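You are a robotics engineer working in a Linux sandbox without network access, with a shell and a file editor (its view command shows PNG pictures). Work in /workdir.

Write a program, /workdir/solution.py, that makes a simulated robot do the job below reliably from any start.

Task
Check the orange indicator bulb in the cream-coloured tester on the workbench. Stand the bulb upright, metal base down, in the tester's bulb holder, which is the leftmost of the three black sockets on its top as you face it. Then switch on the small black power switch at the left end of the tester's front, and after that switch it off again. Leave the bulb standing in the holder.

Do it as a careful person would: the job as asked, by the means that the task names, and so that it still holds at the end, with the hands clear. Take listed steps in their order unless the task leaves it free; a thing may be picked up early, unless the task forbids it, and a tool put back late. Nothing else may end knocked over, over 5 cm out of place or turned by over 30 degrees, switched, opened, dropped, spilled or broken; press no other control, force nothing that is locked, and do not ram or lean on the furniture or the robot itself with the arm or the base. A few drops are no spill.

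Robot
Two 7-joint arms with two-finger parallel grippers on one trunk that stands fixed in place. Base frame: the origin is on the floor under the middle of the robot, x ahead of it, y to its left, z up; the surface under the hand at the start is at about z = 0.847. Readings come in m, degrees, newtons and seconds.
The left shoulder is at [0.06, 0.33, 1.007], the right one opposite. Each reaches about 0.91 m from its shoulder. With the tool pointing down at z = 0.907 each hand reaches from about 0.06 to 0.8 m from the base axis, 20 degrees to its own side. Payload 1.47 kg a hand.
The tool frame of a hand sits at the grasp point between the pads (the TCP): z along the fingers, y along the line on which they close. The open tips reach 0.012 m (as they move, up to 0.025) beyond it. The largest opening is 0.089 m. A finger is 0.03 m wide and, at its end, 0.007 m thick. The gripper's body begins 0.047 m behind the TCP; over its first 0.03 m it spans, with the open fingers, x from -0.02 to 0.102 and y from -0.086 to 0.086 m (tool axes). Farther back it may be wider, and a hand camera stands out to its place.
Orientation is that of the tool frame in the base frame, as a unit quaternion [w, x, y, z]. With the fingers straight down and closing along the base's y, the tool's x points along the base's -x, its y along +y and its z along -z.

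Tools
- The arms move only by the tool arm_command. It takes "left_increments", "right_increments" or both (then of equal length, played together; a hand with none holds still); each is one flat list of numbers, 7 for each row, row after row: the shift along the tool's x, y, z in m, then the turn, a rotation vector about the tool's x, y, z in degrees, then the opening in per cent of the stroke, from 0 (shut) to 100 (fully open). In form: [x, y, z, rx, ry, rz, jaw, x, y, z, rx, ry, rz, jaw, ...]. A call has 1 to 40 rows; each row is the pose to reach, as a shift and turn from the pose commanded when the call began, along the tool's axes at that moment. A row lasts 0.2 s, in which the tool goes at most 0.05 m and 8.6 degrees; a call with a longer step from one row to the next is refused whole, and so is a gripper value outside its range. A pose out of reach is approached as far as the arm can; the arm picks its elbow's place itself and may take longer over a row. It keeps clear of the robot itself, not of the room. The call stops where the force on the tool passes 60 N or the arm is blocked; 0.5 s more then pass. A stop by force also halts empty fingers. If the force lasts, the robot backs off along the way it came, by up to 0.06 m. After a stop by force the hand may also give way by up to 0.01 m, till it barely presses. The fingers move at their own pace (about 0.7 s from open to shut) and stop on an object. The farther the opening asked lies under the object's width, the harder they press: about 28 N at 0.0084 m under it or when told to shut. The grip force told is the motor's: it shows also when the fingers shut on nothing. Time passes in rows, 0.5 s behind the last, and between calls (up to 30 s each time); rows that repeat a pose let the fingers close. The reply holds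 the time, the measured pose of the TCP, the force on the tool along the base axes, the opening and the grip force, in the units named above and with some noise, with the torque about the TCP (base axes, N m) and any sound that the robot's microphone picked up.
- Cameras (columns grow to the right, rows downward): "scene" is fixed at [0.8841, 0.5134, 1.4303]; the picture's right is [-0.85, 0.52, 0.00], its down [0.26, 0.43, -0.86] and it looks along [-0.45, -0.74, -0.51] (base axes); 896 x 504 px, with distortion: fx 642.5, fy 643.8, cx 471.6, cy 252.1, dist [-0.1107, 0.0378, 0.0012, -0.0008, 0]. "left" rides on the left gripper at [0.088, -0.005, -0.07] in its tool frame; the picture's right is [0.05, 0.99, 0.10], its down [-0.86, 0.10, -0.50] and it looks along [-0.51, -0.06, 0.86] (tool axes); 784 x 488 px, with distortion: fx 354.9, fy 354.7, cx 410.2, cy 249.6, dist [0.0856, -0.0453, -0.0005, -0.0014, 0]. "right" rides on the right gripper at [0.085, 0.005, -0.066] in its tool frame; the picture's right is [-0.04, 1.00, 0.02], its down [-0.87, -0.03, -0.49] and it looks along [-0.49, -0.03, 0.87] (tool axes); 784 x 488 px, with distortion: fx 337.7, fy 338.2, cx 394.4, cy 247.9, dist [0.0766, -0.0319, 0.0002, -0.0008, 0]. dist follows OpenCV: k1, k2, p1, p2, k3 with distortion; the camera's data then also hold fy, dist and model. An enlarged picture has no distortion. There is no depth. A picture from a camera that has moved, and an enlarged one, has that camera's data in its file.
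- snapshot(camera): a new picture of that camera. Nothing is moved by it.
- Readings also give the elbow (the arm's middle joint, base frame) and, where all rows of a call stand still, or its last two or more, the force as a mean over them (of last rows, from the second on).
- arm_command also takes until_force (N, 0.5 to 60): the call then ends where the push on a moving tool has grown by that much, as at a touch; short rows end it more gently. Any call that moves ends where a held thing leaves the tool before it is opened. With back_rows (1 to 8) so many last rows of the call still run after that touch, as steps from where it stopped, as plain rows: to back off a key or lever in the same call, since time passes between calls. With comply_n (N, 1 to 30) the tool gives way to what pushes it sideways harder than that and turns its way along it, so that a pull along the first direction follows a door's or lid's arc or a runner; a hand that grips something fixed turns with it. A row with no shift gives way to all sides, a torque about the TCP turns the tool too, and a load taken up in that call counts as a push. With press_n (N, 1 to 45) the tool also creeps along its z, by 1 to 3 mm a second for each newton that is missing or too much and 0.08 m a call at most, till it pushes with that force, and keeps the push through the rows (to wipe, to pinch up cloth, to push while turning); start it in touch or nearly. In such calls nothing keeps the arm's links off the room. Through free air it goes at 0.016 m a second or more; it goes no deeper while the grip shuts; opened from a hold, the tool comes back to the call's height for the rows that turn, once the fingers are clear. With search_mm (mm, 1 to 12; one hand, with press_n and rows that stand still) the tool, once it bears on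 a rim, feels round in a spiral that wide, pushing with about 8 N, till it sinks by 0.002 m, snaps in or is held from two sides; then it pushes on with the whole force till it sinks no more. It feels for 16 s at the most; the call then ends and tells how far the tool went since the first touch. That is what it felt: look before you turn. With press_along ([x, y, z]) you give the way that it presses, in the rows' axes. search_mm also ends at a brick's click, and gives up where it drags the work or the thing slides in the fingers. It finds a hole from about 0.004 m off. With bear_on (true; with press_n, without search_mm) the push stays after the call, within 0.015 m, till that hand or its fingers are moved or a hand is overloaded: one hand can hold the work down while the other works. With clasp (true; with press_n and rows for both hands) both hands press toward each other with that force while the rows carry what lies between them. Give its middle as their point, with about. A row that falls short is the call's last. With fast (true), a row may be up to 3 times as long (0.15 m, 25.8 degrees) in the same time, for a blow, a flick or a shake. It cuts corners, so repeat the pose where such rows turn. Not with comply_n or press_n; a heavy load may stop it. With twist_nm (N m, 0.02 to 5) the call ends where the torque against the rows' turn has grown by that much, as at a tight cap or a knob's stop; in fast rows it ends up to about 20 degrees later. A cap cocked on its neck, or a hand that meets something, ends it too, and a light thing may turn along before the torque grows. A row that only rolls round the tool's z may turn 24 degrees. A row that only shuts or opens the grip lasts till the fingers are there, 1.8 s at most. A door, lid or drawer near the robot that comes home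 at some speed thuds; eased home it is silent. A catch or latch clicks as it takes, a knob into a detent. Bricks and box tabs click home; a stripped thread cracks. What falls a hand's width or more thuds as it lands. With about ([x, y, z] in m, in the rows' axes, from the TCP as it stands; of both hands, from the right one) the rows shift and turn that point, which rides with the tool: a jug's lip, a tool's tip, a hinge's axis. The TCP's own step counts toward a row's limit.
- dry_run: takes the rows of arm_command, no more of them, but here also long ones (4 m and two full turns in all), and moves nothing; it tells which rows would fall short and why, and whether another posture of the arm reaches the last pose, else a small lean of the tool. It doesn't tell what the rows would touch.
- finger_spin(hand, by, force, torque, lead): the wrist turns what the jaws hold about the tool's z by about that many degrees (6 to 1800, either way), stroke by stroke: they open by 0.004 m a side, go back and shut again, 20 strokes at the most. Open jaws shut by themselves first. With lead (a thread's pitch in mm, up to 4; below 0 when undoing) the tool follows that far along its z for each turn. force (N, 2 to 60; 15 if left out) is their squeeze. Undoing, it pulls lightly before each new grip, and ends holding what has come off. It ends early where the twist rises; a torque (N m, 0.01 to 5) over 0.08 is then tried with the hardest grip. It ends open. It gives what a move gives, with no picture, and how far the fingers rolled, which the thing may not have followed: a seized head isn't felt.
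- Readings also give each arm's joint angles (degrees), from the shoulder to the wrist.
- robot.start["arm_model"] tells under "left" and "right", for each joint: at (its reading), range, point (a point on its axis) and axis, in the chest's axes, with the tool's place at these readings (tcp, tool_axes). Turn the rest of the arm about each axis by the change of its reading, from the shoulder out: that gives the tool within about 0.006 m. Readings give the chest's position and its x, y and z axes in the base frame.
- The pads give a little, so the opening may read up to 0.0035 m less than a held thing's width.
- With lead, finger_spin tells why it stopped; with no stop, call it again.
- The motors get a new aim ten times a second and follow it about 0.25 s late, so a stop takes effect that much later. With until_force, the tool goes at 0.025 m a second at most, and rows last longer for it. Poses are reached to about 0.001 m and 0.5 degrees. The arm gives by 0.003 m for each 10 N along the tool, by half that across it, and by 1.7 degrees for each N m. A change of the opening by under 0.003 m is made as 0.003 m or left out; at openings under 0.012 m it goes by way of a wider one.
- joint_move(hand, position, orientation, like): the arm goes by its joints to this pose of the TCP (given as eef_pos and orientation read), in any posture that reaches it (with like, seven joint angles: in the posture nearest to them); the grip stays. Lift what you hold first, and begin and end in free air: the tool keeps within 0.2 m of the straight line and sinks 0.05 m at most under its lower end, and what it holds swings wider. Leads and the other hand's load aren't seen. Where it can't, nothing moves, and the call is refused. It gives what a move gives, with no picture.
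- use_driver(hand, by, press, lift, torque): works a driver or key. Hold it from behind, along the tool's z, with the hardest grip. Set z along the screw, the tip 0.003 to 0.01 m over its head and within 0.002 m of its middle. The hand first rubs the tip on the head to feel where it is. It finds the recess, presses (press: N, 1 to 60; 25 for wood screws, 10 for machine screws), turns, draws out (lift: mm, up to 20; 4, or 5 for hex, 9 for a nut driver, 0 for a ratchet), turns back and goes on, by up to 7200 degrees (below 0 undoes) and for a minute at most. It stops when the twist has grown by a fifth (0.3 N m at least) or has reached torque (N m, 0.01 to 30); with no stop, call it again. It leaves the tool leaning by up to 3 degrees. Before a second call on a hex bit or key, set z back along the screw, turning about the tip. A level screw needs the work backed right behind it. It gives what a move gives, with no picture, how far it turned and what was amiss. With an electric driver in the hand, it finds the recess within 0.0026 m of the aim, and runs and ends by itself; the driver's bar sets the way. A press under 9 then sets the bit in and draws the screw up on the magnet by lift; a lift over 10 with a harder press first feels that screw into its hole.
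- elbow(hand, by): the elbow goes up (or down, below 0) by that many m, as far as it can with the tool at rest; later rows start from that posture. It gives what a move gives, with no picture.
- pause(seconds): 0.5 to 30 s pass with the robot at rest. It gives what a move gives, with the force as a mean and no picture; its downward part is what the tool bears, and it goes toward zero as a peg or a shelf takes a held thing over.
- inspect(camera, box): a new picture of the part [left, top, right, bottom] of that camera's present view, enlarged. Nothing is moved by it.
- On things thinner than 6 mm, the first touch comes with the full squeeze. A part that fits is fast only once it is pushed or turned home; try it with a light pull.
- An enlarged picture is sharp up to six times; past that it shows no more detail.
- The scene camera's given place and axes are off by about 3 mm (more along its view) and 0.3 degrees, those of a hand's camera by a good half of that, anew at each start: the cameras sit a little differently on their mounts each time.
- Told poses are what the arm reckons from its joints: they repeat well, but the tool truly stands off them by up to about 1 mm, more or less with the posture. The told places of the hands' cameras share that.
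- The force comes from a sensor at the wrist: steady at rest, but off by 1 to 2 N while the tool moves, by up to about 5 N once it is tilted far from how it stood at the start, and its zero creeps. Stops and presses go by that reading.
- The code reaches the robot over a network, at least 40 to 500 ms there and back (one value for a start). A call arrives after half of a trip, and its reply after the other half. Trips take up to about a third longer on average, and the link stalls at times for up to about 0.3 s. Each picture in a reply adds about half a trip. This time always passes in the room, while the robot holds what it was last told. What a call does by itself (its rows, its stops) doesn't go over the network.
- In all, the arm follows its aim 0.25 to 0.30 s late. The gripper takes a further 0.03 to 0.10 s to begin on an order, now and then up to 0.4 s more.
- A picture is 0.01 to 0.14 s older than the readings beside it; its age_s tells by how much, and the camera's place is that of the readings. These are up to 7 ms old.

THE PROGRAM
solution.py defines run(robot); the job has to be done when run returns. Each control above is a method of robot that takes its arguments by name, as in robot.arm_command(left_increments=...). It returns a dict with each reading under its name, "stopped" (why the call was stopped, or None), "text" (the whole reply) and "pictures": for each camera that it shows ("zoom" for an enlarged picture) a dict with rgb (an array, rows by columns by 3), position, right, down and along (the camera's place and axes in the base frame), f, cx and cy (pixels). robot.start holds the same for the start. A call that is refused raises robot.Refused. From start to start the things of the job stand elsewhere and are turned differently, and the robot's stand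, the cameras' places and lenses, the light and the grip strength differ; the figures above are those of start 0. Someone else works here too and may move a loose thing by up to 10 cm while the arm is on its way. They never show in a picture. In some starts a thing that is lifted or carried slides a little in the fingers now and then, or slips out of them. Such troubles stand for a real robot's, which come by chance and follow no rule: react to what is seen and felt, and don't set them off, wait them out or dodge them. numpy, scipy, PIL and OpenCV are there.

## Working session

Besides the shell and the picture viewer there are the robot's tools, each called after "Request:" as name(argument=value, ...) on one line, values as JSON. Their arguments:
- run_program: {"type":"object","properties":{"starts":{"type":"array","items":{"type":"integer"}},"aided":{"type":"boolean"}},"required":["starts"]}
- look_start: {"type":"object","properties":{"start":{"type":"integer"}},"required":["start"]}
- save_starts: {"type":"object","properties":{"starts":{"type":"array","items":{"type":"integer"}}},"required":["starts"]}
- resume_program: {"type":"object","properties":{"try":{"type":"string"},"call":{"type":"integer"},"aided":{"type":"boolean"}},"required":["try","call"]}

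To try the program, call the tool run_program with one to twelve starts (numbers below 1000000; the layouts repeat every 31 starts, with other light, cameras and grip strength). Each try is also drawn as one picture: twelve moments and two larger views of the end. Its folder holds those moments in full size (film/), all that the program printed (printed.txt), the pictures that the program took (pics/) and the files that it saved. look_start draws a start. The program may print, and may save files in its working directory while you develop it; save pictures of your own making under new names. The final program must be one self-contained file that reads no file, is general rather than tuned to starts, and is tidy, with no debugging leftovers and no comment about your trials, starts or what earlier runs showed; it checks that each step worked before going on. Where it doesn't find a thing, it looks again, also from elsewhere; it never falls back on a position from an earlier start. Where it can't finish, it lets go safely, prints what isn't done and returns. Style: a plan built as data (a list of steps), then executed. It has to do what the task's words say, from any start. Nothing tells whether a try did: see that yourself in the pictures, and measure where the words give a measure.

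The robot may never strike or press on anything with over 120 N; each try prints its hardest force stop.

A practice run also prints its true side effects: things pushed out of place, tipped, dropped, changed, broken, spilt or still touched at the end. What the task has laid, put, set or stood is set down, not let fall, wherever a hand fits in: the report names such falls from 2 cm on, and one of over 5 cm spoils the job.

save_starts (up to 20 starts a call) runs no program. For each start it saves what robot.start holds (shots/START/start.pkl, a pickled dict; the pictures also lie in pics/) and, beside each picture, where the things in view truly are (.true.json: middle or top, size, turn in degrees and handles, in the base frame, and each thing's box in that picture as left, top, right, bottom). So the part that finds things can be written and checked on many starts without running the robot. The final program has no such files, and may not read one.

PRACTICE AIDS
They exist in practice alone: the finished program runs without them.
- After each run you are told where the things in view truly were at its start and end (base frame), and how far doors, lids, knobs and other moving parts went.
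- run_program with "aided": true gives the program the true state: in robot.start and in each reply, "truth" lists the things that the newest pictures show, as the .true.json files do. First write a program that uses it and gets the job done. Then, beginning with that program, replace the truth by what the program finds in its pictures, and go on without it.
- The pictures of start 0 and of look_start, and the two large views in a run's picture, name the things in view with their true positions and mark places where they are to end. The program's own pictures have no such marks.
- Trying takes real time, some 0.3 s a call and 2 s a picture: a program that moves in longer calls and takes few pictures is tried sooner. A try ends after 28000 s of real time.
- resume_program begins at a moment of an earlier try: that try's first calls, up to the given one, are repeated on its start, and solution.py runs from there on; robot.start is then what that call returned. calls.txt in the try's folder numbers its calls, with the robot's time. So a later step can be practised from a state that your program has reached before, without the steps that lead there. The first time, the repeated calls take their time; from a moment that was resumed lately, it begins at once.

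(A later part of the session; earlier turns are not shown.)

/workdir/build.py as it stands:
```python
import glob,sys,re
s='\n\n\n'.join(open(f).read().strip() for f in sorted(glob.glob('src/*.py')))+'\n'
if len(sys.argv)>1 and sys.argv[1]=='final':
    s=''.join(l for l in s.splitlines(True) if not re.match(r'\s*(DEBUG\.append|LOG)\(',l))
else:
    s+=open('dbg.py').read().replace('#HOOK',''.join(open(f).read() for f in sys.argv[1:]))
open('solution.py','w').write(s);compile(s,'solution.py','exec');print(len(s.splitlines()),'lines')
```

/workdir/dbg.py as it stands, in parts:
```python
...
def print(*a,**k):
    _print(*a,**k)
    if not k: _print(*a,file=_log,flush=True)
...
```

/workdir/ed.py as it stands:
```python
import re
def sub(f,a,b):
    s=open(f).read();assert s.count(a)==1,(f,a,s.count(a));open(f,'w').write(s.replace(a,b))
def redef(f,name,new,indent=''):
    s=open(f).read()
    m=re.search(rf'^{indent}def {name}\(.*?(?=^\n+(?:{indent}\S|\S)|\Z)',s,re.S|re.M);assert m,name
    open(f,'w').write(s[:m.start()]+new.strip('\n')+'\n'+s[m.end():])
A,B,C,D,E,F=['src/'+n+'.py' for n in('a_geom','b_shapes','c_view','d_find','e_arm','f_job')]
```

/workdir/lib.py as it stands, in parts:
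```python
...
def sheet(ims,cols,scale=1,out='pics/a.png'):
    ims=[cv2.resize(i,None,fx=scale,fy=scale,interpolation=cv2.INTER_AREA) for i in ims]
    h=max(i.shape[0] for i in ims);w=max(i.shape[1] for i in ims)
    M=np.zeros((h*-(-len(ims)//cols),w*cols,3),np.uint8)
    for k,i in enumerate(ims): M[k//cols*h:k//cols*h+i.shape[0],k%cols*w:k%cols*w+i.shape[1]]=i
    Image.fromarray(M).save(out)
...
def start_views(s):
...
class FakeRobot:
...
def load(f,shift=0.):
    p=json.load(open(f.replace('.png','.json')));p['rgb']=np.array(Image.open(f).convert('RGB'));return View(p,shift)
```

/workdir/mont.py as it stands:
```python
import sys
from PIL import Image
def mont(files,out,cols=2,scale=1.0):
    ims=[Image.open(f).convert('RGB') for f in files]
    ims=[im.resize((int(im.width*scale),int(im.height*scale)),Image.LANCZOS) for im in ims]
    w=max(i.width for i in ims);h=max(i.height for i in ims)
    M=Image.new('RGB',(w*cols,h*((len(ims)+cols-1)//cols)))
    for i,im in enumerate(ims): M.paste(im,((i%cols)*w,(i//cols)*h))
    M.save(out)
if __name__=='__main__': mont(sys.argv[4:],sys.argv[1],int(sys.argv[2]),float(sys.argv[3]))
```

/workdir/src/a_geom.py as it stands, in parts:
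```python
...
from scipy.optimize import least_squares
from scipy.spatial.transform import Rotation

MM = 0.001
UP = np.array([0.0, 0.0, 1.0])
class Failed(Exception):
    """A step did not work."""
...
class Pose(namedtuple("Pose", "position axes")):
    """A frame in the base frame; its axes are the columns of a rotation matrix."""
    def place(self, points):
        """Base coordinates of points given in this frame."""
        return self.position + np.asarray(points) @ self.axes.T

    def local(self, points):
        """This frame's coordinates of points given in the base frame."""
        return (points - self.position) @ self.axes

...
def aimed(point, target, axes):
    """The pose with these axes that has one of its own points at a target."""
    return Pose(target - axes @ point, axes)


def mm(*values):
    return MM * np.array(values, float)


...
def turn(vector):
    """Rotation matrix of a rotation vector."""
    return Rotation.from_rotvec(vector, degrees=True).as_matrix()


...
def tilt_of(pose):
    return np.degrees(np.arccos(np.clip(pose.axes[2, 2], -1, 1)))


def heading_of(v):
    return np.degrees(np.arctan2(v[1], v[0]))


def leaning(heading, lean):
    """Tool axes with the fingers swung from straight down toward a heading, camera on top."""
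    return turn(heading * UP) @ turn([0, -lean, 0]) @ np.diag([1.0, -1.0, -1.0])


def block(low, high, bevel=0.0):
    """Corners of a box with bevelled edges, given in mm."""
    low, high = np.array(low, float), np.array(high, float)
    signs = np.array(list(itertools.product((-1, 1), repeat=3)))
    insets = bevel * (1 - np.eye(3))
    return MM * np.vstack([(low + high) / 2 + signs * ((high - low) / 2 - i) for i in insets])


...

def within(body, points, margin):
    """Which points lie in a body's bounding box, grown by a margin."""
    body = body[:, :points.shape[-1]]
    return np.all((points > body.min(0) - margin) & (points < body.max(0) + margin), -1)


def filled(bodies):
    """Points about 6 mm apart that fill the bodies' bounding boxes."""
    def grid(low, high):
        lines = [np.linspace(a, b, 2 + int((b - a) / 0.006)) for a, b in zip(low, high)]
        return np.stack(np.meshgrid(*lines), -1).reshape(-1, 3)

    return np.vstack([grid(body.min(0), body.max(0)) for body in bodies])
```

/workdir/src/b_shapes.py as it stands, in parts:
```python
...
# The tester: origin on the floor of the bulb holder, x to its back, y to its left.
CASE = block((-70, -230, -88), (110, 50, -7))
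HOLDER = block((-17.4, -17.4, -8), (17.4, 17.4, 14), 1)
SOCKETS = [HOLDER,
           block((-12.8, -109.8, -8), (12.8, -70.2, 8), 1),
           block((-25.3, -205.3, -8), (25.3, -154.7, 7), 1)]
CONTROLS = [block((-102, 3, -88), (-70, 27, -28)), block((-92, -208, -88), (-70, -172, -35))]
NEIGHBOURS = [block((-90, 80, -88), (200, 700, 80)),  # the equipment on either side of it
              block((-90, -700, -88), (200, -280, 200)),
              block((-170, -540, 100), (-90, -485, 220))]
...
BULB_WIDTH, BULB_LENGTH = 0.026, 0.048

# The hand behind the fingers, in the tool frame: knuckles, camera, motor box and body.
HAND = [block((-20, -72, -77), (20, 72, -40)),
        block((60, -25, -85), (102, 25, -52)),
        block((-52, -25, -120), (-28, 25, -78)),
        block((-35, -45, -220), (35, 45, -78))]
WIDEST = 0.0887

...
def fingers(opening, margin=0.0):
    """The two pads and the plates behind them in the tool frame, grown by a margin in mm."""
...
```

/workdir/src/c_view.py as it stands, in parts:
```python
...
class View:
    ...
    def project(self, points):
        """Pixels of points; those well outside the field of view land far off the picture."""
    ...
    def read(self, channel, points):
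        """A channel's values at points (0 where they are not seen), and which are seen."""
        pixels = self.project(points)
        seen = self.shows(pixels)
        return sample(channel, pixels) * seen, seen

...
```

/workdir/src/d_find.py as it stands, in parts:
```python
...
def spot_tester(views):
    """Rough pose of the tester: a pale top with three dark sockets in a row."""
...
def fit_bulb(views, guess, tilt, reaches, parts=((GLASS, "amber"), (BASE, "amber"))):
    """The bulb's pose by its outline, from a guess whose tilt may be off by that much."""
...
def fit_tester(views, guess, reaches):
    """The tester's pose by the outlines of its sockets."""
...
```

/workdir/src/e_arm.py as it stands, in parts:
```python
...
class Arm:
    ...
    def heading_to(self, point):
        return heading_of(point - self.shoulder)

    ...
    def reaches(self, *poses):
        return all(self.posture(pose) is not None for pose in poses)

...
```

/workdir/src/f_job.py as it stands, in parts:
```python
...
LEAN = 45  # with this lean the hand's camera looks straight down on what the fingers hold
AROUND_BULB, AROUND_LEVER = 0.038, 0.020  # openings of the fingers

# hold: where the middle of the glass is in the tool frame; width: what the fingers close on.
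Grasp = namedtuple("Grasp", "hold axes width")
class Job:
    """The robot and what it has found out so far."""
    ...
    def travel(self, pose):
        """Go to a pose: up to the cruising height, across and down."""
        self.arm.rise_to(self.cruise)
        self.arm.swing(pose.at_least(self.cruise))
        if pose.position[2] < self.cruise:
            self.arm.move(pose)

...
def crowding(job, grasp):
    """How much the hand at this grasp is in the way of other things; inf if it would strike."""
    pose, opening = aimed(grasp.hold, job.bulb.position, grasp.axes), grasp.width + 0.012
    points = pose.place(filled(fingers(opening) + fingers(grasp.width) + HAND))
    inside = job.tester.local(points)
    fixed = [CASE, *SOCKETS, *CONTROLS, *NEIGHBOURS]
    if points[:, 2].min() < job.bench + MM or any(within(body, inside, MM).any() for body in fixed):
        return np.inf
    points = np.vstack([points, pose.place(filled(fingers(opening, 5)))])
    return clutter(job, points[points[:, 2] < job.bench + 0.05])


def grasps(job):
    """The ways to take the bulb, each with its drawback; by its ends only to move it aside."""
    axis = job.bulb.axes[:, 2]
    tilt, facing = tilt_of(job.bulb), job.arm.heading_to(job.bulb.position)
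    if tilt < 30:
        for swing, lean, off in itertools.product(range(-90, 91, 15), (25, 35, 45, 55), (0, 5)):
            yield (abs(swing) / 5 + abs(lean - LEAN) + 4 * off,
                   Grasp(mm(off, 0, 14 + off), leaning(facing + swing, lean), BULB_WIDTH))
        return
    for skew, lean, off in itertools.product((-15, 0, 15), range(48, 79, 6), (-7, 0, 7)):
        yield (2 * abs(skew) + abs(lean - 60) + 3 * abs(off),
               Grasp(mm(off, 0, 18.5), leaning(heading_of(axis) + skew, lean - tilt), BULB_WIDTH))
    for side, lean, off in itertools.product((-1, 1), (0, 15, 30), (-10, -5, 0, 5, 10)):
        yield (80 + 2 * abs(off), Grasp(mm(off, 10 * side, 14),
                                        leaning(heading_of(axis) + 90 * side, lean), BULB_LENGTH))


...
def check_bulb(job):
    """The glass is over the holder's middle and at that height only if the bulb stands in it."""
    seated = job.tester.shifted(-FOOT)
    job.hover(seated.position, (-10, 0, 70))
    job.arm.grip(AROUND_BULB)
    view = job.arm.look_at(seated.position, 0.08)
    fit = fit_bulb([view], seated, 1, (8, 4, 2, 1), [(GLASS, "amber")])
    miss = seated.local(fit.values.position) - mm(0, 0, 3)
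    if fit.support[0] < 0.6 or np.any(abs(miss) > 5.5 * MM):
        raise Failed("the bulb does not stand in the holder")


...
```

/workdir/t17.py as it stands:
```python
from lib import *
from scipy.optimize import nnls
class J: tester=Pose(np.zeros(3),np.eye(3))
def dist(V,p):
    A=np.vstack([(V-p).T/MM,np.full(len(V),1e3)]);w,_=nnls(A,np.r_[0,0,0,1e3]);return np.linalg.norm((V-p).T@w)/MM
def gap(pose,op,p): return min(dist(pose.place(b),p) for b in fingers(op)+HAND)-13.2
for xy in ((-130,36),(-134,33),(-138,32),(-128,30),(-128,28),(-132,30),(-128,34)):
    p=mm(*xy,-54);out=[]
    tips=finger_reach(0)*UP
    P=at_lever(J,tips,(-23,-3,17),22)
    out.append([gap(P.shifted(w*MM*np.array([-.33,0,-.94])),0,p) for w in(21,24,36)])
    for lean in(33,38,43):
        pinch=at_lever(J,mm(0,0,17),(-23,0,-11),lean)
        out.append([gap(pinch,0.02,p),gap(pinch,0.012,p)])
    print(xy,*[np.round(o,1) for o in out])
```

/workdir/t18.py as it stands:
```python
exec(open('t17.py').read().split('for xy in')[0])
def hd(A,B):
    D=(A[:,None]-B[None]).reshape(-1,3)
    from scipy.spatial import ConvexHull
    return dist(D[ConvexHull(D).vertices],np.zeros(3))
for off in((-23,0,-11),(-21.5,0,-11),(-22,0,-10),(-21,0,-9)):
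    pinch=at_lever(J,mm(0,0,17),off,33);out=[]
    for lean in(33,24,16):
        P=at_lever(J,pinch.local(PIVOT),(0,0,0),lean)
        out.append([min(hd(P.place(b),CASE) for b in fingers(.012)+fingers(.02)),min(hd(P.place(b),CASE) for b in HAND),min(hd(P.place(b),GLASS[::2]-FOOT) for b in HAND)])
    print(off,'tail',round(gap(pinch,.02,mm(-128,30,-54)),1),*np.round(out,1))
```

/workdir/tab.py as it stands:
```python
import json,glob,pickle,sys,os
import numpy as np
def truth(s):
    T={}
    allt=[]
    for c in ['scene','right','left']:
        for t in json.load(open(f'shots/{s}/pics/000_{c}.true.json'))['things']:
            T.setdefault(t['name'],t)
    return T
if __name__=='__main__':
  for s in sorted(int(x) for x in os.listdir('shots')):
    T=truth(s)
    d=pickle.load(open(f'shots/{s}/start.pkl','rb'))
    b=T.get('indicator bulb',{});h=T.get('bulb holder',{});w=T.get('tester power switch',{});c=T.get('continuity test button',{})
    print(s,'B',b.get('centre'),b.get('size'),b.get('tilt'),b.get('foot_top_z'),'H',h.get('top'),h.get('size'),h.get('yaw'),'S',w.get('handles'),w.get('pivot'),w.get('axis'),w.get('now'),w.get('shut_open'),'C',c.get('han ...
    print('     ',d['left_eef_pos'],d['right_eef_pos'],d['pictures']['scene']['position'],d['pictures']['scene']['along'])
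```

View /workdir/pics/a.png

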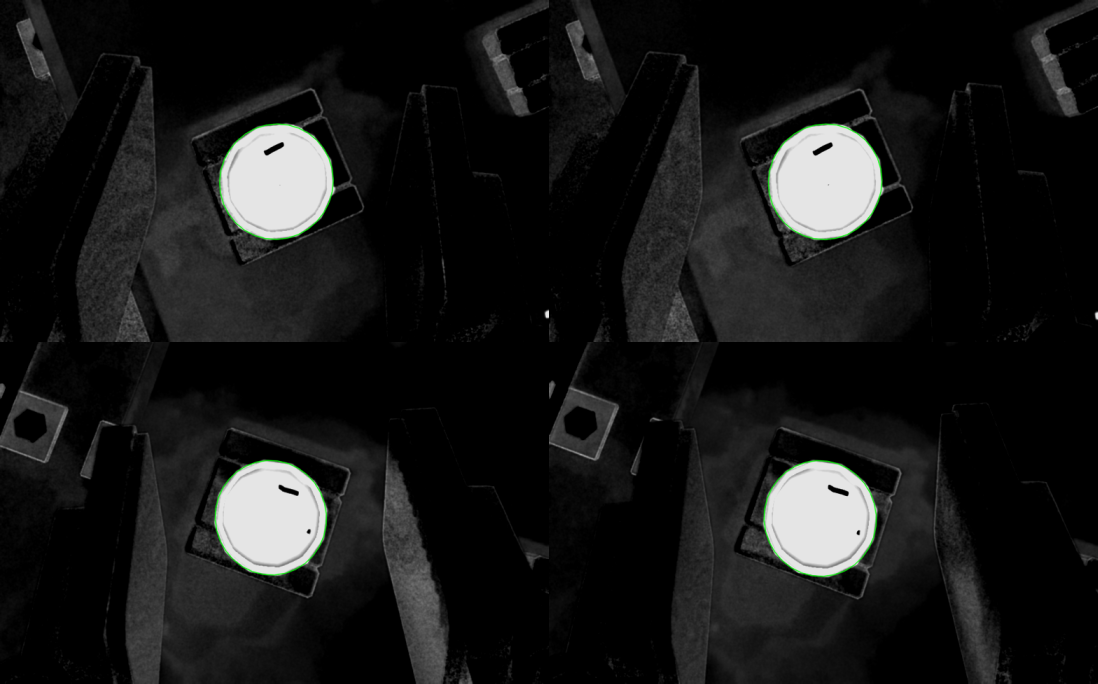

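```bash
cd /workdir/runs/025_start18/pics && ls *.png | head -14 | tr '\n' ' '; python ../../../mont.py /workdir/pics/a.png 2 1 000_scene.png 011_left.png $(ls *zoom.png | sed -n 3,4p)
```

```text
000_left.png 000_right.png 000_scene.png 006_zoom.png 008_left.png 012_left.png 013_zoom.png 018_zoom.png 023_zoom.png 028_zoom.png 031_right.png 034_right.png 035_zoom.png 040_zoom.png Traceback (most recent call last):
  File "/workdir/runs/025_start18/pics/../../../mont.py", line 10, in <module>
    if __name__=='__main__': mont(sys.argv[4:],sys.argv[1],int(sys.argv[2]),float(sys.argv[3]))
                             ~~~~^^^^^^^^^^^^^^^^^^^^^^^^^^^^^^^^^^^^^^^^^^^^^^^^^^^^^^^^^^^^^^
  File "/workdir/runs/025_start18/pics/../../../mont.py", line 4, in mont
    ims=[Image.open(f).convert('RGB') for f in files]
         ~~~~~~~~~~^^^
    fp = builtins.open(filename, "rb")
FileNotFoundError: [Errno 2] No such file or directory: '011_left.png'
```

View /workdir/pics/a.png

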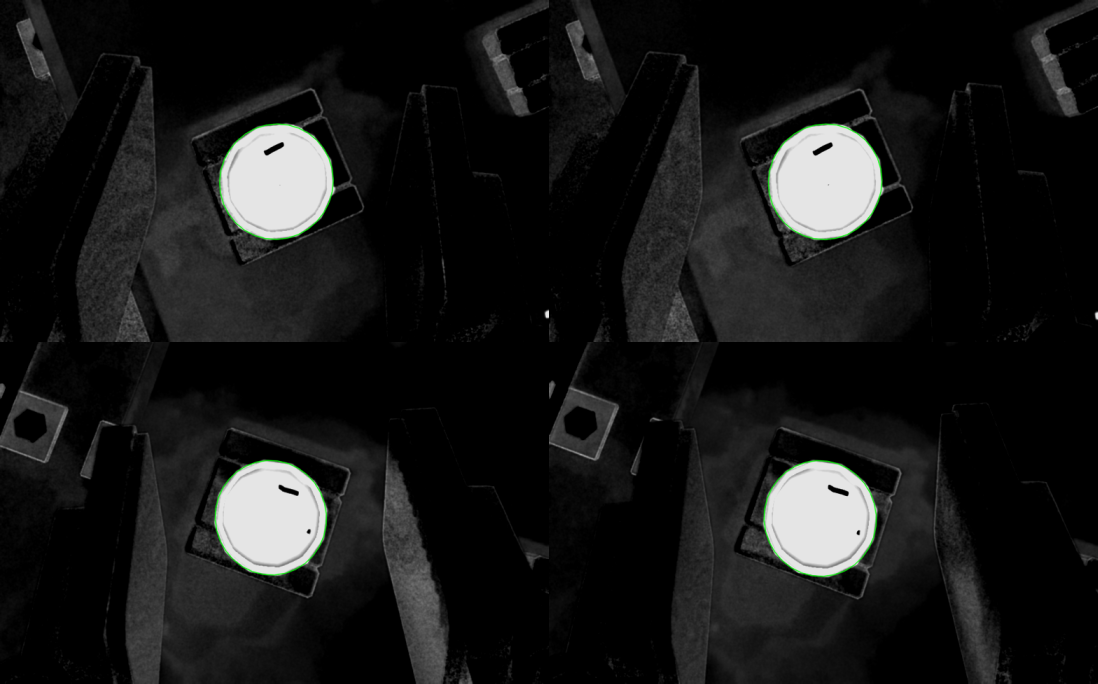

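```bash
cd /workdir/runs/025_start18/pics && python ../../../mont.py /workdir/pics/a.png 2 0.9 031_right.png 012_left.png 018_zoom.png 023_zoom.png
```

```text
(no output)
```

View /workdir/pics/a.png

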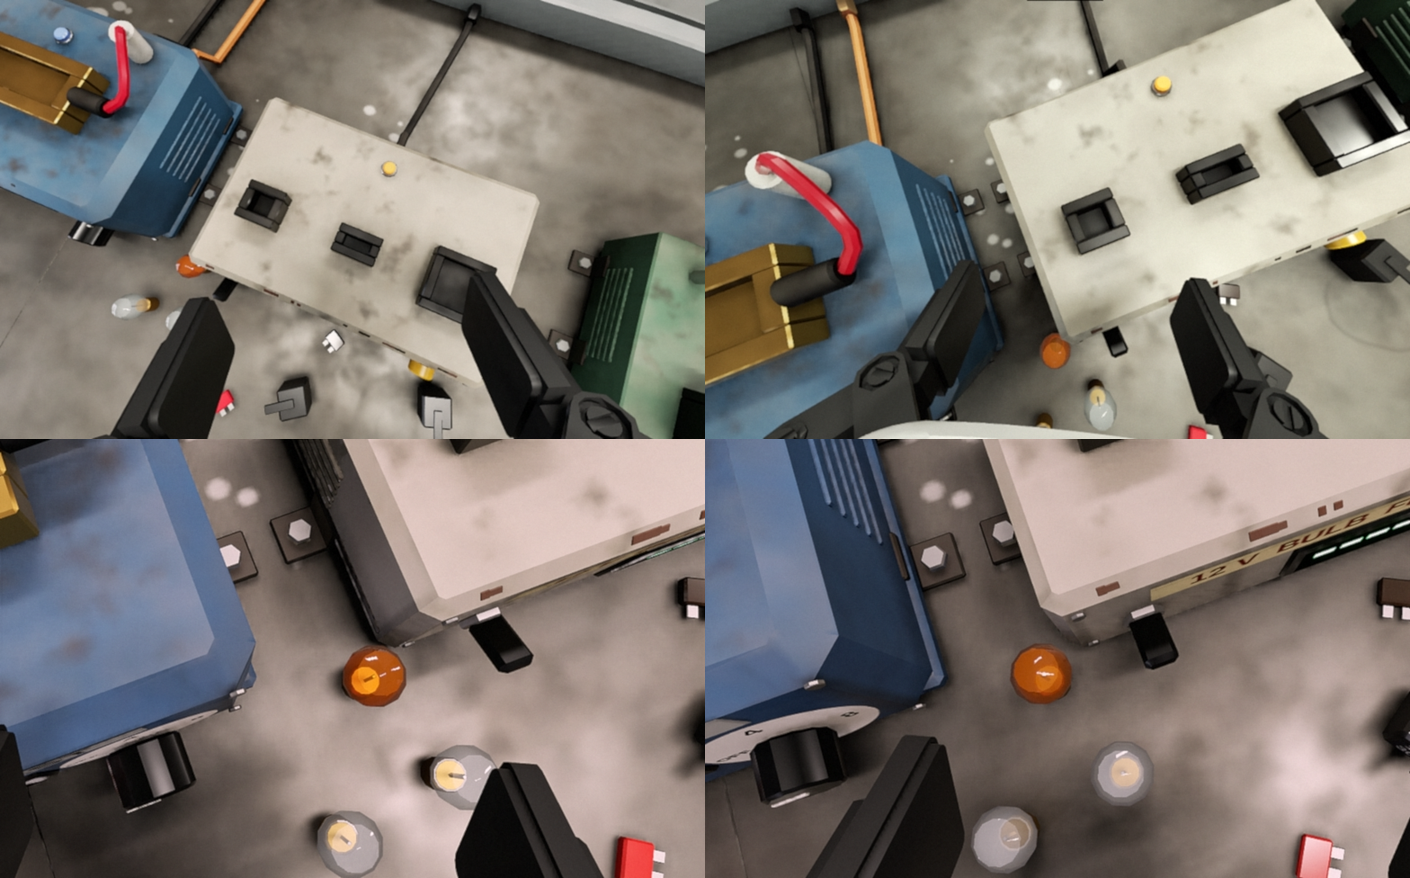

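```bash
cd /workdir && cat > t20.py <<'E'
from lib import *
R='runs/025_start18/pics/'
T=Pose(np.array([0.706,-0.04,0.945]),turn(-4*UP))
TL=fit_tester([load(R+n+'.png') for n in('008_left','012_left','013_zoom')],T,(8,3,2,1)).values
TR=fit_tester([load(R+n+'.png') for n in('031_right','034_right','035_zoom')],T,(8,3,2,1)).values
def tri(*obs):
    r=least_squares(lambda p:np.concatenate([v.project(t.place(p*MM))-q for v,t,q in obs]),np.zeros(3));return np.round(r.x,1),round(abs(r.fun).max(),1)
if __name__=='__main__':
    a,b=load(R+'018_zoom.png'),load(R+'023_zoom.png')
    for n,p,q in [('btop',(215,653),(826,625)),('btop',(203,672),(805,642)),('bsh',(255,640),(866,637)),('bsh',(243,680),(826,679)),('skirt',(256,683),(944,682)),('ttop',(438,600),(1066,598)),('tsh',(420,612),(1043,605)),('tsh',(441,620),(1060,616)),('dial',(113,785),(752,775)),('bulb',(374,676),(1041,674)),('tail',(350,843),(1004,839)),('tail',(464,777),(1122,773))]:
        print(n,*tri((a,TL,(np.array(p)-(0,439))/.9),(b,TL,(np.array(q)-(705,439))/.9)))
E
python t20.py; ls runs/025_start18/pics/*.png | wc -l; python mont.py pics/a.png 2 0.9 runs/025_start18/pics/{008_left,000_scene,040_zoom,000_right}.png
```

```text
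btop [-50.1 121.8  -6. ] 13.3
btop [-55.2 127.8  -1.4] 14.0
bsh [-54.3 109.3  -7.6] 0.6
bsh [-67.5 119.    6.2] 3.0
skirt [-61.9 108.9 -74.2] 0.5
ttop [-62.2  41.2 -19.7] 0.4
tsh [-63.5  49.9 -16.3] 2.2
tsh [-69.4  45.2 -14.8] 0.3
dial [-81.1 174.5 -33.2] 3.2
bulb [-78.2  63.9 -55. ] 0.4
tail [-135.5   98.9  -54.8] 0.0
tail [-128.1   46.3  -55.9] 0.5
75
```

View /workdir/pics/a.png

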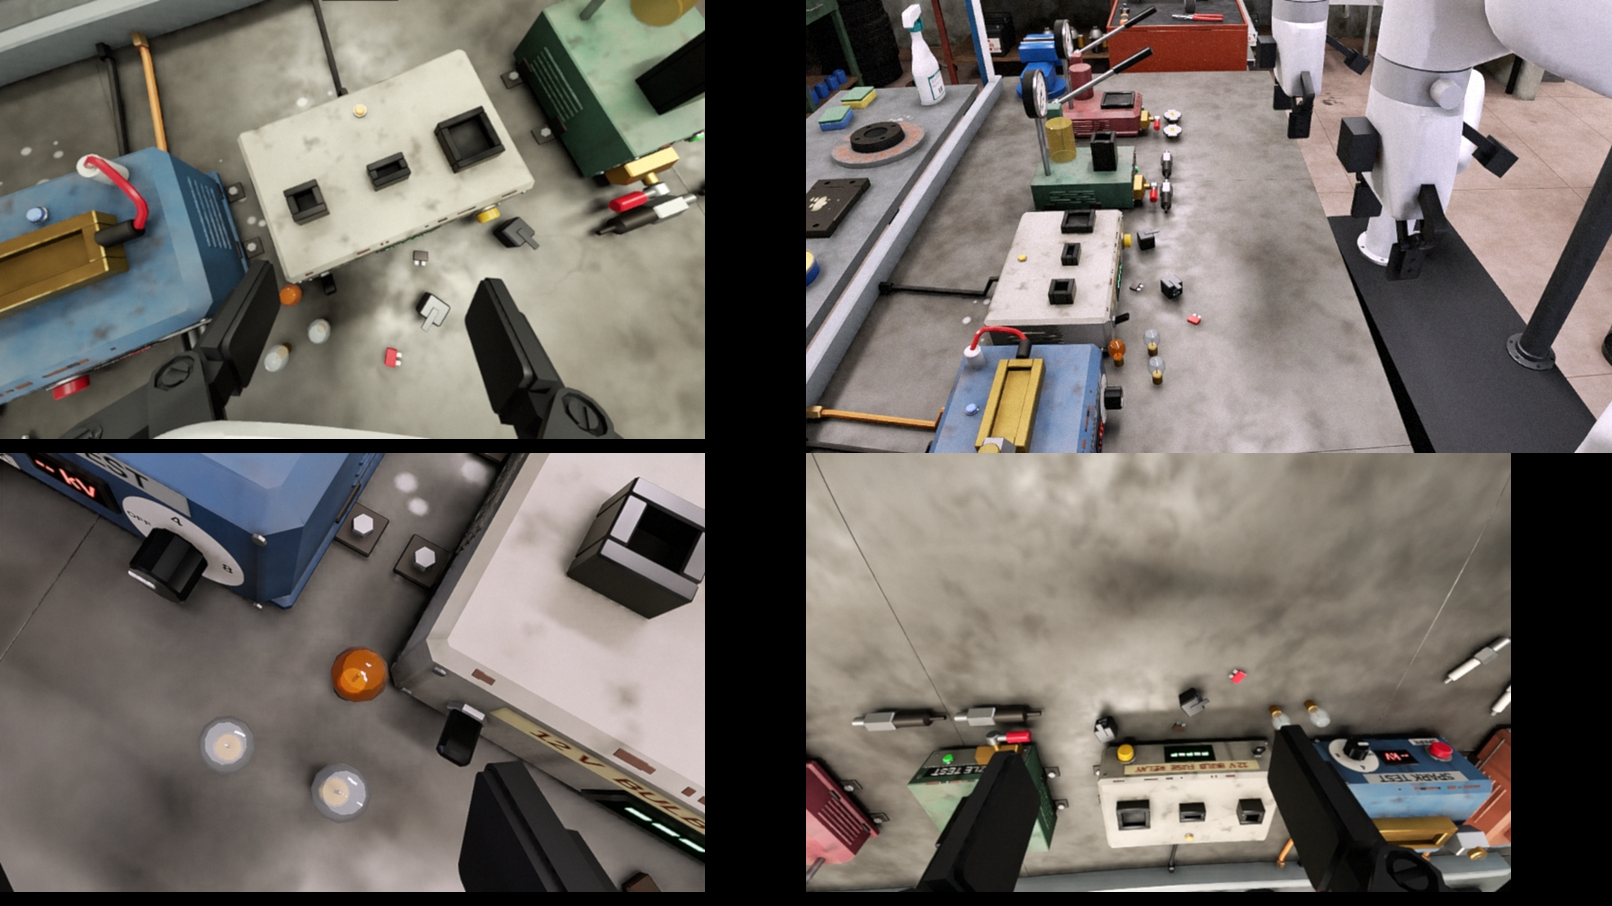

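```bash
cd /workdir && cat > t21.py <<'E'
from t20 import *
N=[block((-73,109,-88),(113,400,24)),block((-15,125,20),(100,400,85)),block((-96,143,-58),(-70,300,-22)),
   block((-73,-560,-88),(113,-328,-5)),block((-125,-400,-88),(-70,-325,-25)),block((-35,-560,-5),(113,-365,200)),block((-170, -540, 100), (-35, -485, 220)),CASE,*CONTROLS]
def wire(v,t):
    im=v.rgb.copy()
    for b in N:
        lo,hi=b.min(0),b.max(0);C=np.array(list(itertools.product(*zip(lo,hi))))
        for i,j in itertools.combinations(range(8),2):
            if (C[i]!=C[j]).sum()==1:
                cv2.polylines(im,[np.int32(np.clip(v.project(t.place(np.linspace(C[i],C[j],20))),-3e3,3e3)*16)],False,(0,255,0),1,cv2.LINE_AA,4)
    return im
sheet([wire(load(R+n+'.png'),t) for n,t in(('008_left',TL),('000_scene',T),('040_zoom',TR),('000_right',TR))],2,1)
E
python t21.py
```

```text
(no output)
```

View /workdir/pics/a.png

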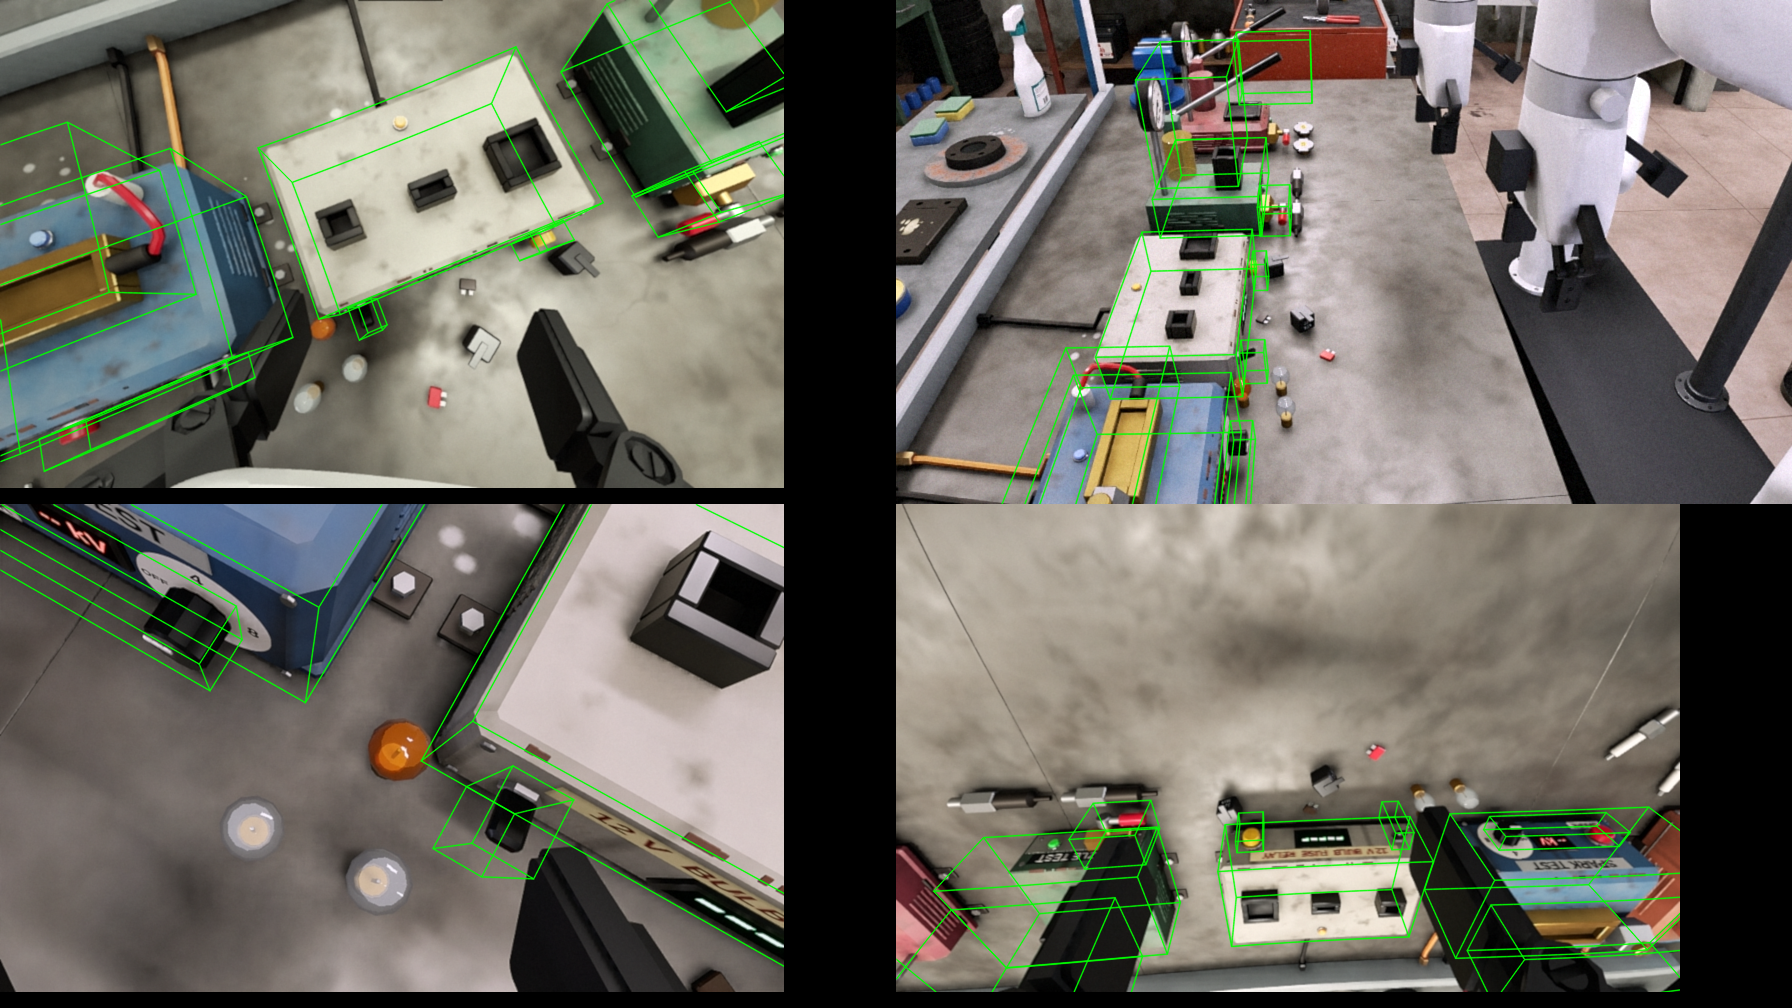

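```bash
cd /workdir && python - <<'E'
from ed import *
s=open(B).read()
a=s.index('CONTROLS = ');b=s.index('PIVOT = ')
s=s[:a]+'''CONTROLS = [block((-100, 6, -88), (-70, 24, -30)), block((-88, -205, -88), (-70, -175, -38))]
LEFT_MACHINE = [block((-70, 110, -88), (110, 700, 23)),  # its case, what is on top, its knobs
                block((-15, 125, -88), (110, 700, 85)),
                block((-98, 143, -88), (-70, 700, -22))]
RIGHT_MACHINE = [block((-70, -700, -88), (110, -330, -7)),  # the same, and its pump's handle
                 block((-35, -700, -88), (110, -365, 200)),
                 block((-125, -400, -88), (-70, -325, -25)),
                 block((-170, -540, -88), (-35, -485, 220))]
FIXTURES = [CASE, *SOCKETS, *CONTROLS, *LEFT_MACHINE, *RIGHT_MACHINE]
'''+s[b:]
open(B,'w').write(s)
sub(F,'''    inside = job.tester.local(points)
    fixed = [CASE, *SOCKETS, *CONTROLS, *NEIGHBOURS]
    if points[:, 2].min() < job.bench + MM or any(within(body, inside, MM).any() for body in fixed):
        return np.inf
''','''    if points[:, 2].min() < job.bench + MM or not job.clear_of_fixtures(points, 1.5 * MM):
        return np.inf
''')
redef(F,'hover','''
    def clear_of_fixtures(self, points, margin):
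        return self.tester is None or not any(
            within(body, self.tester.local(points), margin).any() for body in FIXTURES)

    def hover(self, point, offset):
        """Bring the hand near a point; the offset is in mm: outward, to the left and up."""
        heading = self.arm.heading_to(point)
        for short, lean in itertools.product((0, 50, 100, 150), (LEAN, 55, 30, 15)):
            position = point + turn(heading * UP) @ (mm(*offset) - mm(short, 0, 0))
            pose = Pose(position, leaning(heading, lean))
            if self.clear_of_fixtures(pose.place(filled(HAND)), 0.015) and self.arm.reaches(pose):
                return self.travel(pose)
        raise Failed("the hand cannot get near enough")
''','    ')
sub(F,'''    miss = seated.local(fit.values.position) - mm(0, 0, 3)
    if fit.support[0] < 0.6 or np.any(abs(miss) > 5.5 * MM):''','''    if fit.support[0] < 0.6 or np.any(abs(seated.local(fit.values.position)) > mm(6, 6, 8)):''')
E
cat > t22.py <<'E'
from t20 import *
exec(open('t18.py').read().split('for off in')[0].replace('from lib import *',''))
job=Job(FakeRobot(0));job.arm=job.arms[0];job.tester=TL
job.views=[load(R+n+'_zoom.png') for n in('018','023')]
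cam=job.arm.first_view;P0=job.arm.first_pose
d=json.load(open(R+'000_left.json'))
job.bulb=fit_bulb(job.views,Pose(TL.place(mm(-78,64,-54)),np.eye(3)),10,(6,4,2,1.5)).values
t=time.time();rated=sorted(((c+crowding(job,g),c,g) for c,g in grasps(job)),key=lambda p:p[0]);print(time.time()-t,len(rated))
for tot,c,g in rated[:14]:
    P=aimed(g.hold,job.bulb.position,g.axes);P=Pose(TL.local(P.position),TL.axes.T@P.axes)
    print(round(tot),round(c),g.hold/MM,'head',round(heading_of(P.axes[:,2])),'lean',round(180-tilt_of(P)),'tail',[round(gap(P,.038,mm(*p,-54)),1).item() for p in((-128,46),(-135.5,99))],'fix',round(min(hd(P.place(b),f) for b in fingers(.038)+fingers(.026)+HAND for f in FIXTURES[:9]),1))
E
python t22.py
```

```text
0.13778185844421387 104Traceback (most recent call last):
  File "/workdir/t22.py", line 11, in <module>
    print(round(tot),round(c),g.hold/MM,'head',round(heading_of(P.axes[:,2])),'lean',round(180-tilt_of(P)),'tail',[round(gap(P,.038,mm(*p,-54)),1).item() for p in((-128,46),(-135.5,99))],'fix',round(min(hd(P.place(b),f) for b in fingers(.038)+fingers(.026)+HAND for f in FIXTURES[:9]),1))
          ~~~~~^^^^^
OverflowError: cannot convert float infinity to integer
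```

```bash
cd /workdir && cat > t23.py <<'E'
exec(open('t22.py').read().split('for tot,c,g')[0])
print(TL.local(job.bulb.position)/MM,tilt_of(job.bulb))
for c,g in grasps(job):
    P=aimed(g.hold,job.bulb.position,g.axes);P=Pose(TL.local(P.position),TL.axes.T@P.axes)
    if abs(heading_of(P.axes[:,2])+15)<25:
        print(g.hold/MM,round(heading_of(P.axes[:,2])),round(180-tilt_of(P)),[(i,j) for i,b in enumerate(fingers(.038)+fingers(.026)+HAND) for j,f in enumerate(FIXTURES) if within(f,P.place(filled([b])),.0015).any()])
E
python t23.py
```

```text
0.1490175724029541 104
[-78.13  63.64 -54.85] 0.8446566237127652
[ 0.  0. 14.] -40 25 [(8, 6)]
[ 5.  0. 19.] -40 25 [(8, 6)]
[ 0.  0. 14.] -40 35 [(8, 6), (8, 8)]
[ 5.  0. 19.] -40 35 [(8, 6), (8, 8)]
[ 0.  0. 14.] -40 45 [(8, 6), (8, 8)]
[ 5.  0. 19.] -40 45 [(8, 6), (8, 8)]
[ 0.  0. 14.] -40 55 [(8, 6), (8, 8)]
[ 5.  0. 19.] -40 55 [(8, 6), (8, 8)]
[ 0.  0. 14.] -25 25 [(0, 0), (4, 0), (8, 6)]
[ 5.  0. 19.] -25 25 [(8, 6)]
[ 0.  0. 14.] -25 35 [(0, 0), (4, 0), (8, 6), (8, 8)]
[ 5.  0. 19.] -25 35 [(8, 6), (8, 8)]
[ 0.  0. 14.] -25 45 [(0, 0), (4, 0), (8, 6), (8, 8)]
[ 5.  0. 19.] -25 45 [(8, 8)]
[ 0.  0. 14.] -25 55 [(0, 0), (4, 0), (8, 8)]
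[ 5.  0. 19.] -25 55 [(8, 8)]
[ 0.  0. 14.] -10 25 [(0, 0), (4, 0), (6, 0), (8, 6)]
[ 5.  0. 19.] -10 25 [(0, 0), (4, 0)]
[ 0.  0. 14.] -10 35 [(0, 0), (4, 0), (6, 0)]
[ 5.  0. 19.] -10 35 [(0, 0), (4, 0)]
[ 0.  0. 14.] -10 45 [(0, 0), (4, 0), (6, 0)]
[ 5.  0. 19.] -10 45 [(0, 0), (4, 0)]
[ 0.  0. 14.] -10 55 [(0, 0), (4, 0), (6, 0)]
[ 5.  0. 19.] -10 55 [(0, 0), (4, 0)]
[ 0.  0. 14.] 5 25 [(0, 0), (2, 0), (4, 0), (6, 0)]
[ 5.  0. 19.] 5 25 [(0, 0), (2, 0), (4, 0)]
[ 0.  0. 14.] 5 35 [(0, 0), (2, 0), (4, 0), (6, 0)]
[ 5.  0. 19.] 5 35 [(0, 0), (4, 0)]
[ 0.  0. 14.] 5 45 [(0, 0), (2, 0), (4, 0), (6, 0)]
[ 5.  0. 19.] 5 45 [(0, 0), (4, 0)]
[ 0.  0. 14.] 5 55 [(0, 0), (2, 0), (4, 0), (6, 0)]
[ 5.  0. 19.] 5 55 [(0, 0), (4, 0)]
```

```bash
cd /workdir && python - <<'E'
from ed import *
s=open(B).read()
a=s.index('# The hand behind');b=s.index('WIDEST = ')
s=s[:a]+s[b:].replace('WIDEST = 0.0887','WIDEST = 0.0887  # the largest opening of the fingers')+'''

def hand(opening):
    """The whole hand in the tool frame: fingers, knuckles, camera, motor box and body."""
    half = opening / 2 / MM + 42
    return [*fingers(opening),
            block((-20, -half, -77), (20, half, -40)),
            block((60, -25, -85), (102, 25, -52)),
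            block((-52, -25, -120), (-28, 25, -78)),
            block((-35, -45, -220), (35, 45, -78))]
'''
open(B,'w').write(s)
sub(F,"filled(fingers(opening) + fingers(grasp.width) + HAND)","filled(hand(opening) + fingers(grasp.width))")
sub(F,'''        heading = self.arm.heading_to(point)
        for short''','''        heading, body = self.arm.heading_to(point), filled(hand(WIDEST))
        for short''')
sub(F,"pose.place(filled(HAND)), 0.015)","pose.place(body), 5 * MM)")
sub(F,'''        for swing, lean, off in itertools.product(range(-90, 91, 15), (25, 35, 45, 55), (0, 5)):
            yield (abs(swing) / 5 + abs(lean - LEAN) + 4 * off,
                   Grasp(mm(off, 0, 14 + off), leaning(facing + swing, lean), BULB_WIDTH))
''','''        for swing, lean, off in itertools.product(range(-90, 91, 10), range(15, 66, 10), (0, 4, 8)):
            yield (abs(swing) / 5 + abs(lean - LEAN) + 4 * off,
                   Grasp(mm(off, 0, 14 + 0.6 * off), leaning(facing + swing, lean), BULB_WIDTH))
''')
E
sed -i 's/fingers(op)+HAND/hand(op)/' t17.py; sed -i 's/fingers(.038)+fingers(.026)+HAND/hand(.038)+fingers(.026)/; s/for tot,c,g in rated\[:14\]/for tot,c,g in [r for r in rated if r[0]<1e9][:14]/' t22.py t23.py; python t22.py
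cat > t24.py <<'E'
from lib import *
job=Job(FakeRobot(0));job.arm=job.arms[0];job.tester=T=Pose(np.array([.75,0,.935]),np.eye(3));job.views=[]
body=filled(hand(.038)+fingers(.026))
ys=range(160,-430,-8)
for x in range(-20,-200,-8):
    row=''
    for y in ys:
        p=mm(x,y,-54)
        if any(np.linalg.norm(np.maximum(np.maximum(f.min(0)-p,p-f.max(0)),0))<.0135 for f in FIXTURES): row+=' ';continue
        job.bulb=Pose(T.place(p),np.eye(3));ch='#'
        for c,g in sorted(grasps(job),key=lambda p:p[0]):
            if job.clear_of_fixtures(aimed(g.hold,job.bulb.position,g.axes).place(body),.0015): ch=str(min(int(c/10),9)) if c else '.';break
        row+=ch
    print(f'{x:5d}',row)
E
python t24.py
```

```text
0.579444408416748 342
75 42 [ 8.   0.  18.8] head -25 lean 35 tail [-0.7, 19.6] fix 3.8
81 54 [ 8.   0.  18.8] head -15 lean 25 tail [2.4, 20.7] fix 3.4
88 44 [ 8.   0.  18.8] head -15 lean 35 tail [-1.4, 15.8] fix 3.4
95 32 [ 8.   0.  18.8] head -25 lean 45 tail [-2.3, 8.4] fix 2.8
119 34 [ 8.   0.  18.8] head -15 lean 45 tail [-6.0, 7.9] fix 3.7
221 42 [ 8.   0.  18.8] head -25 lean 55 tail [-5.8, -2.9] fix 2.8
259 44 [ 8.   0.  18.8] head -15 lean 55 tail [-8.5, -3.3] fix 3.9
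785 36 [ 4.   0.  16.4] head -25 lean 65 tail [-7.1, -9.7] fix 2.8
994 52 [ 8.   0.  18.8] head -25 lean 65 tail [-9.3, -13.2] fix 2.8
1028 54 [ 8.   0.  18.8] head -15 lean 65 tail [-12.0, -13.2] fix 4.3
  -20         #####                                      #8744626#              
  -28         #####                                      #8743625#              
  -36         #####                                      #8743425#              
  -44         #####                                      #8733224#              
  -52         #####                                      #86111246              
  -60         #####                                      #85011236              
  -68         8####                                      76300023               
  -76         54333                                      34000023               
  -84     ##41210..2##     ###33333333333344###       #4122000024             ##
  -92     #62000...13#     ##400000011100000255       43000000013             ##
 -100     421......023     443000000000000000111     2210......13             ##
 -108     110.......00     111..................01211110.......13             ##
 -116 220000............011110...................000000........01             ##
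 -124 00000.............00000..................................00             ##
 -132 ............................................................            ##
 -140 ............................................................00444444422223
 -148 ............................................................00011111111110
 -156 .............................................................00000000000..
 -164 ..........................................................................
 -172 ..........................................................................
 -180 ..........................................................................
 -188 ..........................................................................
 -196 ..........................................................................
```

```bash
cd /workdir && python - <<'E'
from ed import *
redef(A,'within','''
def within(body, points, margin):
    """Which points lie in a convex body grown by a margin; 2D points are tested from above."""
    faces = np.unique(ConvexHull(body[:, :points.shape[-1]]).equations, axis=0)
    return np.all(points @ faces[:, :-1].T < margin - faces[:, -1], -1)
''')
sub(A,"from scipy.spatial.transform","from scipy.spatial import ConvexHull\nfrom scipy.spatial.transform")
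sub(B,"(110, 50, -7))","(110, 50, -7), 5)")
sub(B,"(110, 700, 23)),  # its case, what is on top, its knobs","(110, 700, 23), 10),  # its case, what is on top, its knobs")
redef(F,'clear_of_fixtures','''
    def clear_of_fixtures(self, points, margin):
        if self.tester is None:
            return True
        points = self.tester.local(points)
        return not any(within(body, points, margin).any() for body in FIXTURES)
''','    ')
sub(F,"range(-90, 91, 10), range(15, 66, 10), (0, 4, 8)","range(-90, 91, 10), range(20, 61, 5), (0, 4, 8)")
E
python t22.py; cat > t25.py <<'E'
from lib import *
for s in (0,5,11):
    t=time.time();p=spot_tester(start_views(s));print(time.time()-t,p.position-truth(s)['bulb holder']['top'])
E
python t25.py
```

```text
1.248441219329834 513
75 42 [ 8.   0.  18.8] head -25 lean 35 tail [-0.7, 19.6] fix 3.8
81 54 [ 8.   0.  18.8] head -15 lean 25 tail [2.4, 20.7] fix 4.0
81 49 [ 8.   0.  18.8] head -15 lean 30 tail [0.6, 18.1] fix 4.0
83 37 [ 8.   0.  18.8] head -25 lean 40 tail [-1.7, 14.1] fix 2.9
88 44 [ 8.   0.  18.8] head -15 lean 35 tail [-1.4, 15.8] fix 4.1
95 32 [ 8.   0.  18.8] head -25 lean 45 tail [-2.3, 8.4] fix 2.8
105 39 [ 8.   0.  18.8] head -15 lean 40 tail [-3.7, 13.5] fix 4.2
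119 34 [ 8.   0.  18.8] head -15 lean 45 tail [-6.0, 7.9] fix 4.4
125 37 [ 8.   0.  18.8] head -25 lean 50 tail [-3.9, 2.8] fix 2.8
160 39 [ 8.   0.  18.8] head -15 lean 50 tail [-7.8, 2.4] fix 4.4
221 42 [ 8.   0.  18.8] head -25 lean 55 tail [-5.8, -2.9] fix 2.8
259 44 [ 8.   0.  18.8] head -15 lean 55 tail [-8.5, -3.3] fix 4.6
367 31 [ 4.   0.  16.4] head -25 lean 60 tail [-5.0, -4.5] fix 2.8
503 47 [ 8.   0.  18.8] head -25 lean 60 tail [-7.8, -8.5] fix 2.8
2.7318274974823 [ 0.01 -0.   -0.01]
2.741372585296631 [-0.01 -0.   -0.  ]
2.741497278213501 [-0.   -0.01  0.  ]
```

```bash
cd /workdir && sed -i 's/width + 0\.012/width + SLACK/' src/f_job.py && python - <<'E'
from ed import *
sub(F,"AROUND_BULB, AROUND_LEVER = 0.038, 0.020  # openings of the fingers\n","AROUND_BULB, AROUND_LEVER = 0.038, 0.020  # openings of the fingers\nSLACK = 0.009  # how much wider than the bulb they open among other things\n")
E
grep -n SLACK src/f_job.py; sed -i 's/\.038/.035/g' t22.py; python t22.py
```

```text
5:SLACK = 0.009  # how much wider than the bulb they open among other things
165:    pose, opening = aimed(grasp.hold, job.bulb.position, grasp.axes), grasp.width + SLACK
218:    arm.grip(width + SLACK)
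361:        arm.grip(job.grasp.width + SLACK)
1.2511661052703857 513
72 42 [ 8.   0.  18.8] head -25 lean 35 tail [0.6, 19.6] fix 5.0
74 37 [ 8.   0.  18.8] head -25 lean 40 tail [-0.3, 14.1] fix 4.4
79 49 [ 8.   0.  18.8] head -15 lean 30 tail [1.1, 18.2] fix 4.0
82 54 [ 8.   0.  18.8] head -15 lean 25 tail [2.8, 20.7] fix 4.0
82 32 [ 8.   0.  18.8] head -25 lean 45 tail [-1.0, 8.4] fix 4.3
85 59 [ 8.   0.  18.8] head -15 lean 20 tail [4.3, 22.9] fix 1.6
86 44 [ 8.   0.  18.8] head -15 lean 35 tail [-0.9, 15.9] fix 4.1
99 39 [ 8.   0.  18.8] head -15 lean 40 tail [-3.0, 13.5] fix 4.2
115 34 [ 8.   0.  18.8] head -15 lean 45 tail [-5.1, 7.9] fix 4.4
117 37 [ 8.   0.  18.8] head -25 lean 50 tail [-2.9, 2.8] fix 4.3
160 39 [ 8.   0.  18.8] head -15 lean 50 tail [-6.6, 2.4] fix 4.4
203 42 [ 8.   0.  18.8] head -25 lean 55 tail [-4.8, -2.9] fix 4.3
256 44 [ 8.   0.  18.8] head -15 lean 55 tail [-7.2, -3.3] fix 4.6
351 31 [ 4.   0.  16.4] head -25 lean 60 tail [-3.9, -4.5] fix 3.3
```

```bash
cd /workdir
python build.py
```

```text
1115 lines
```

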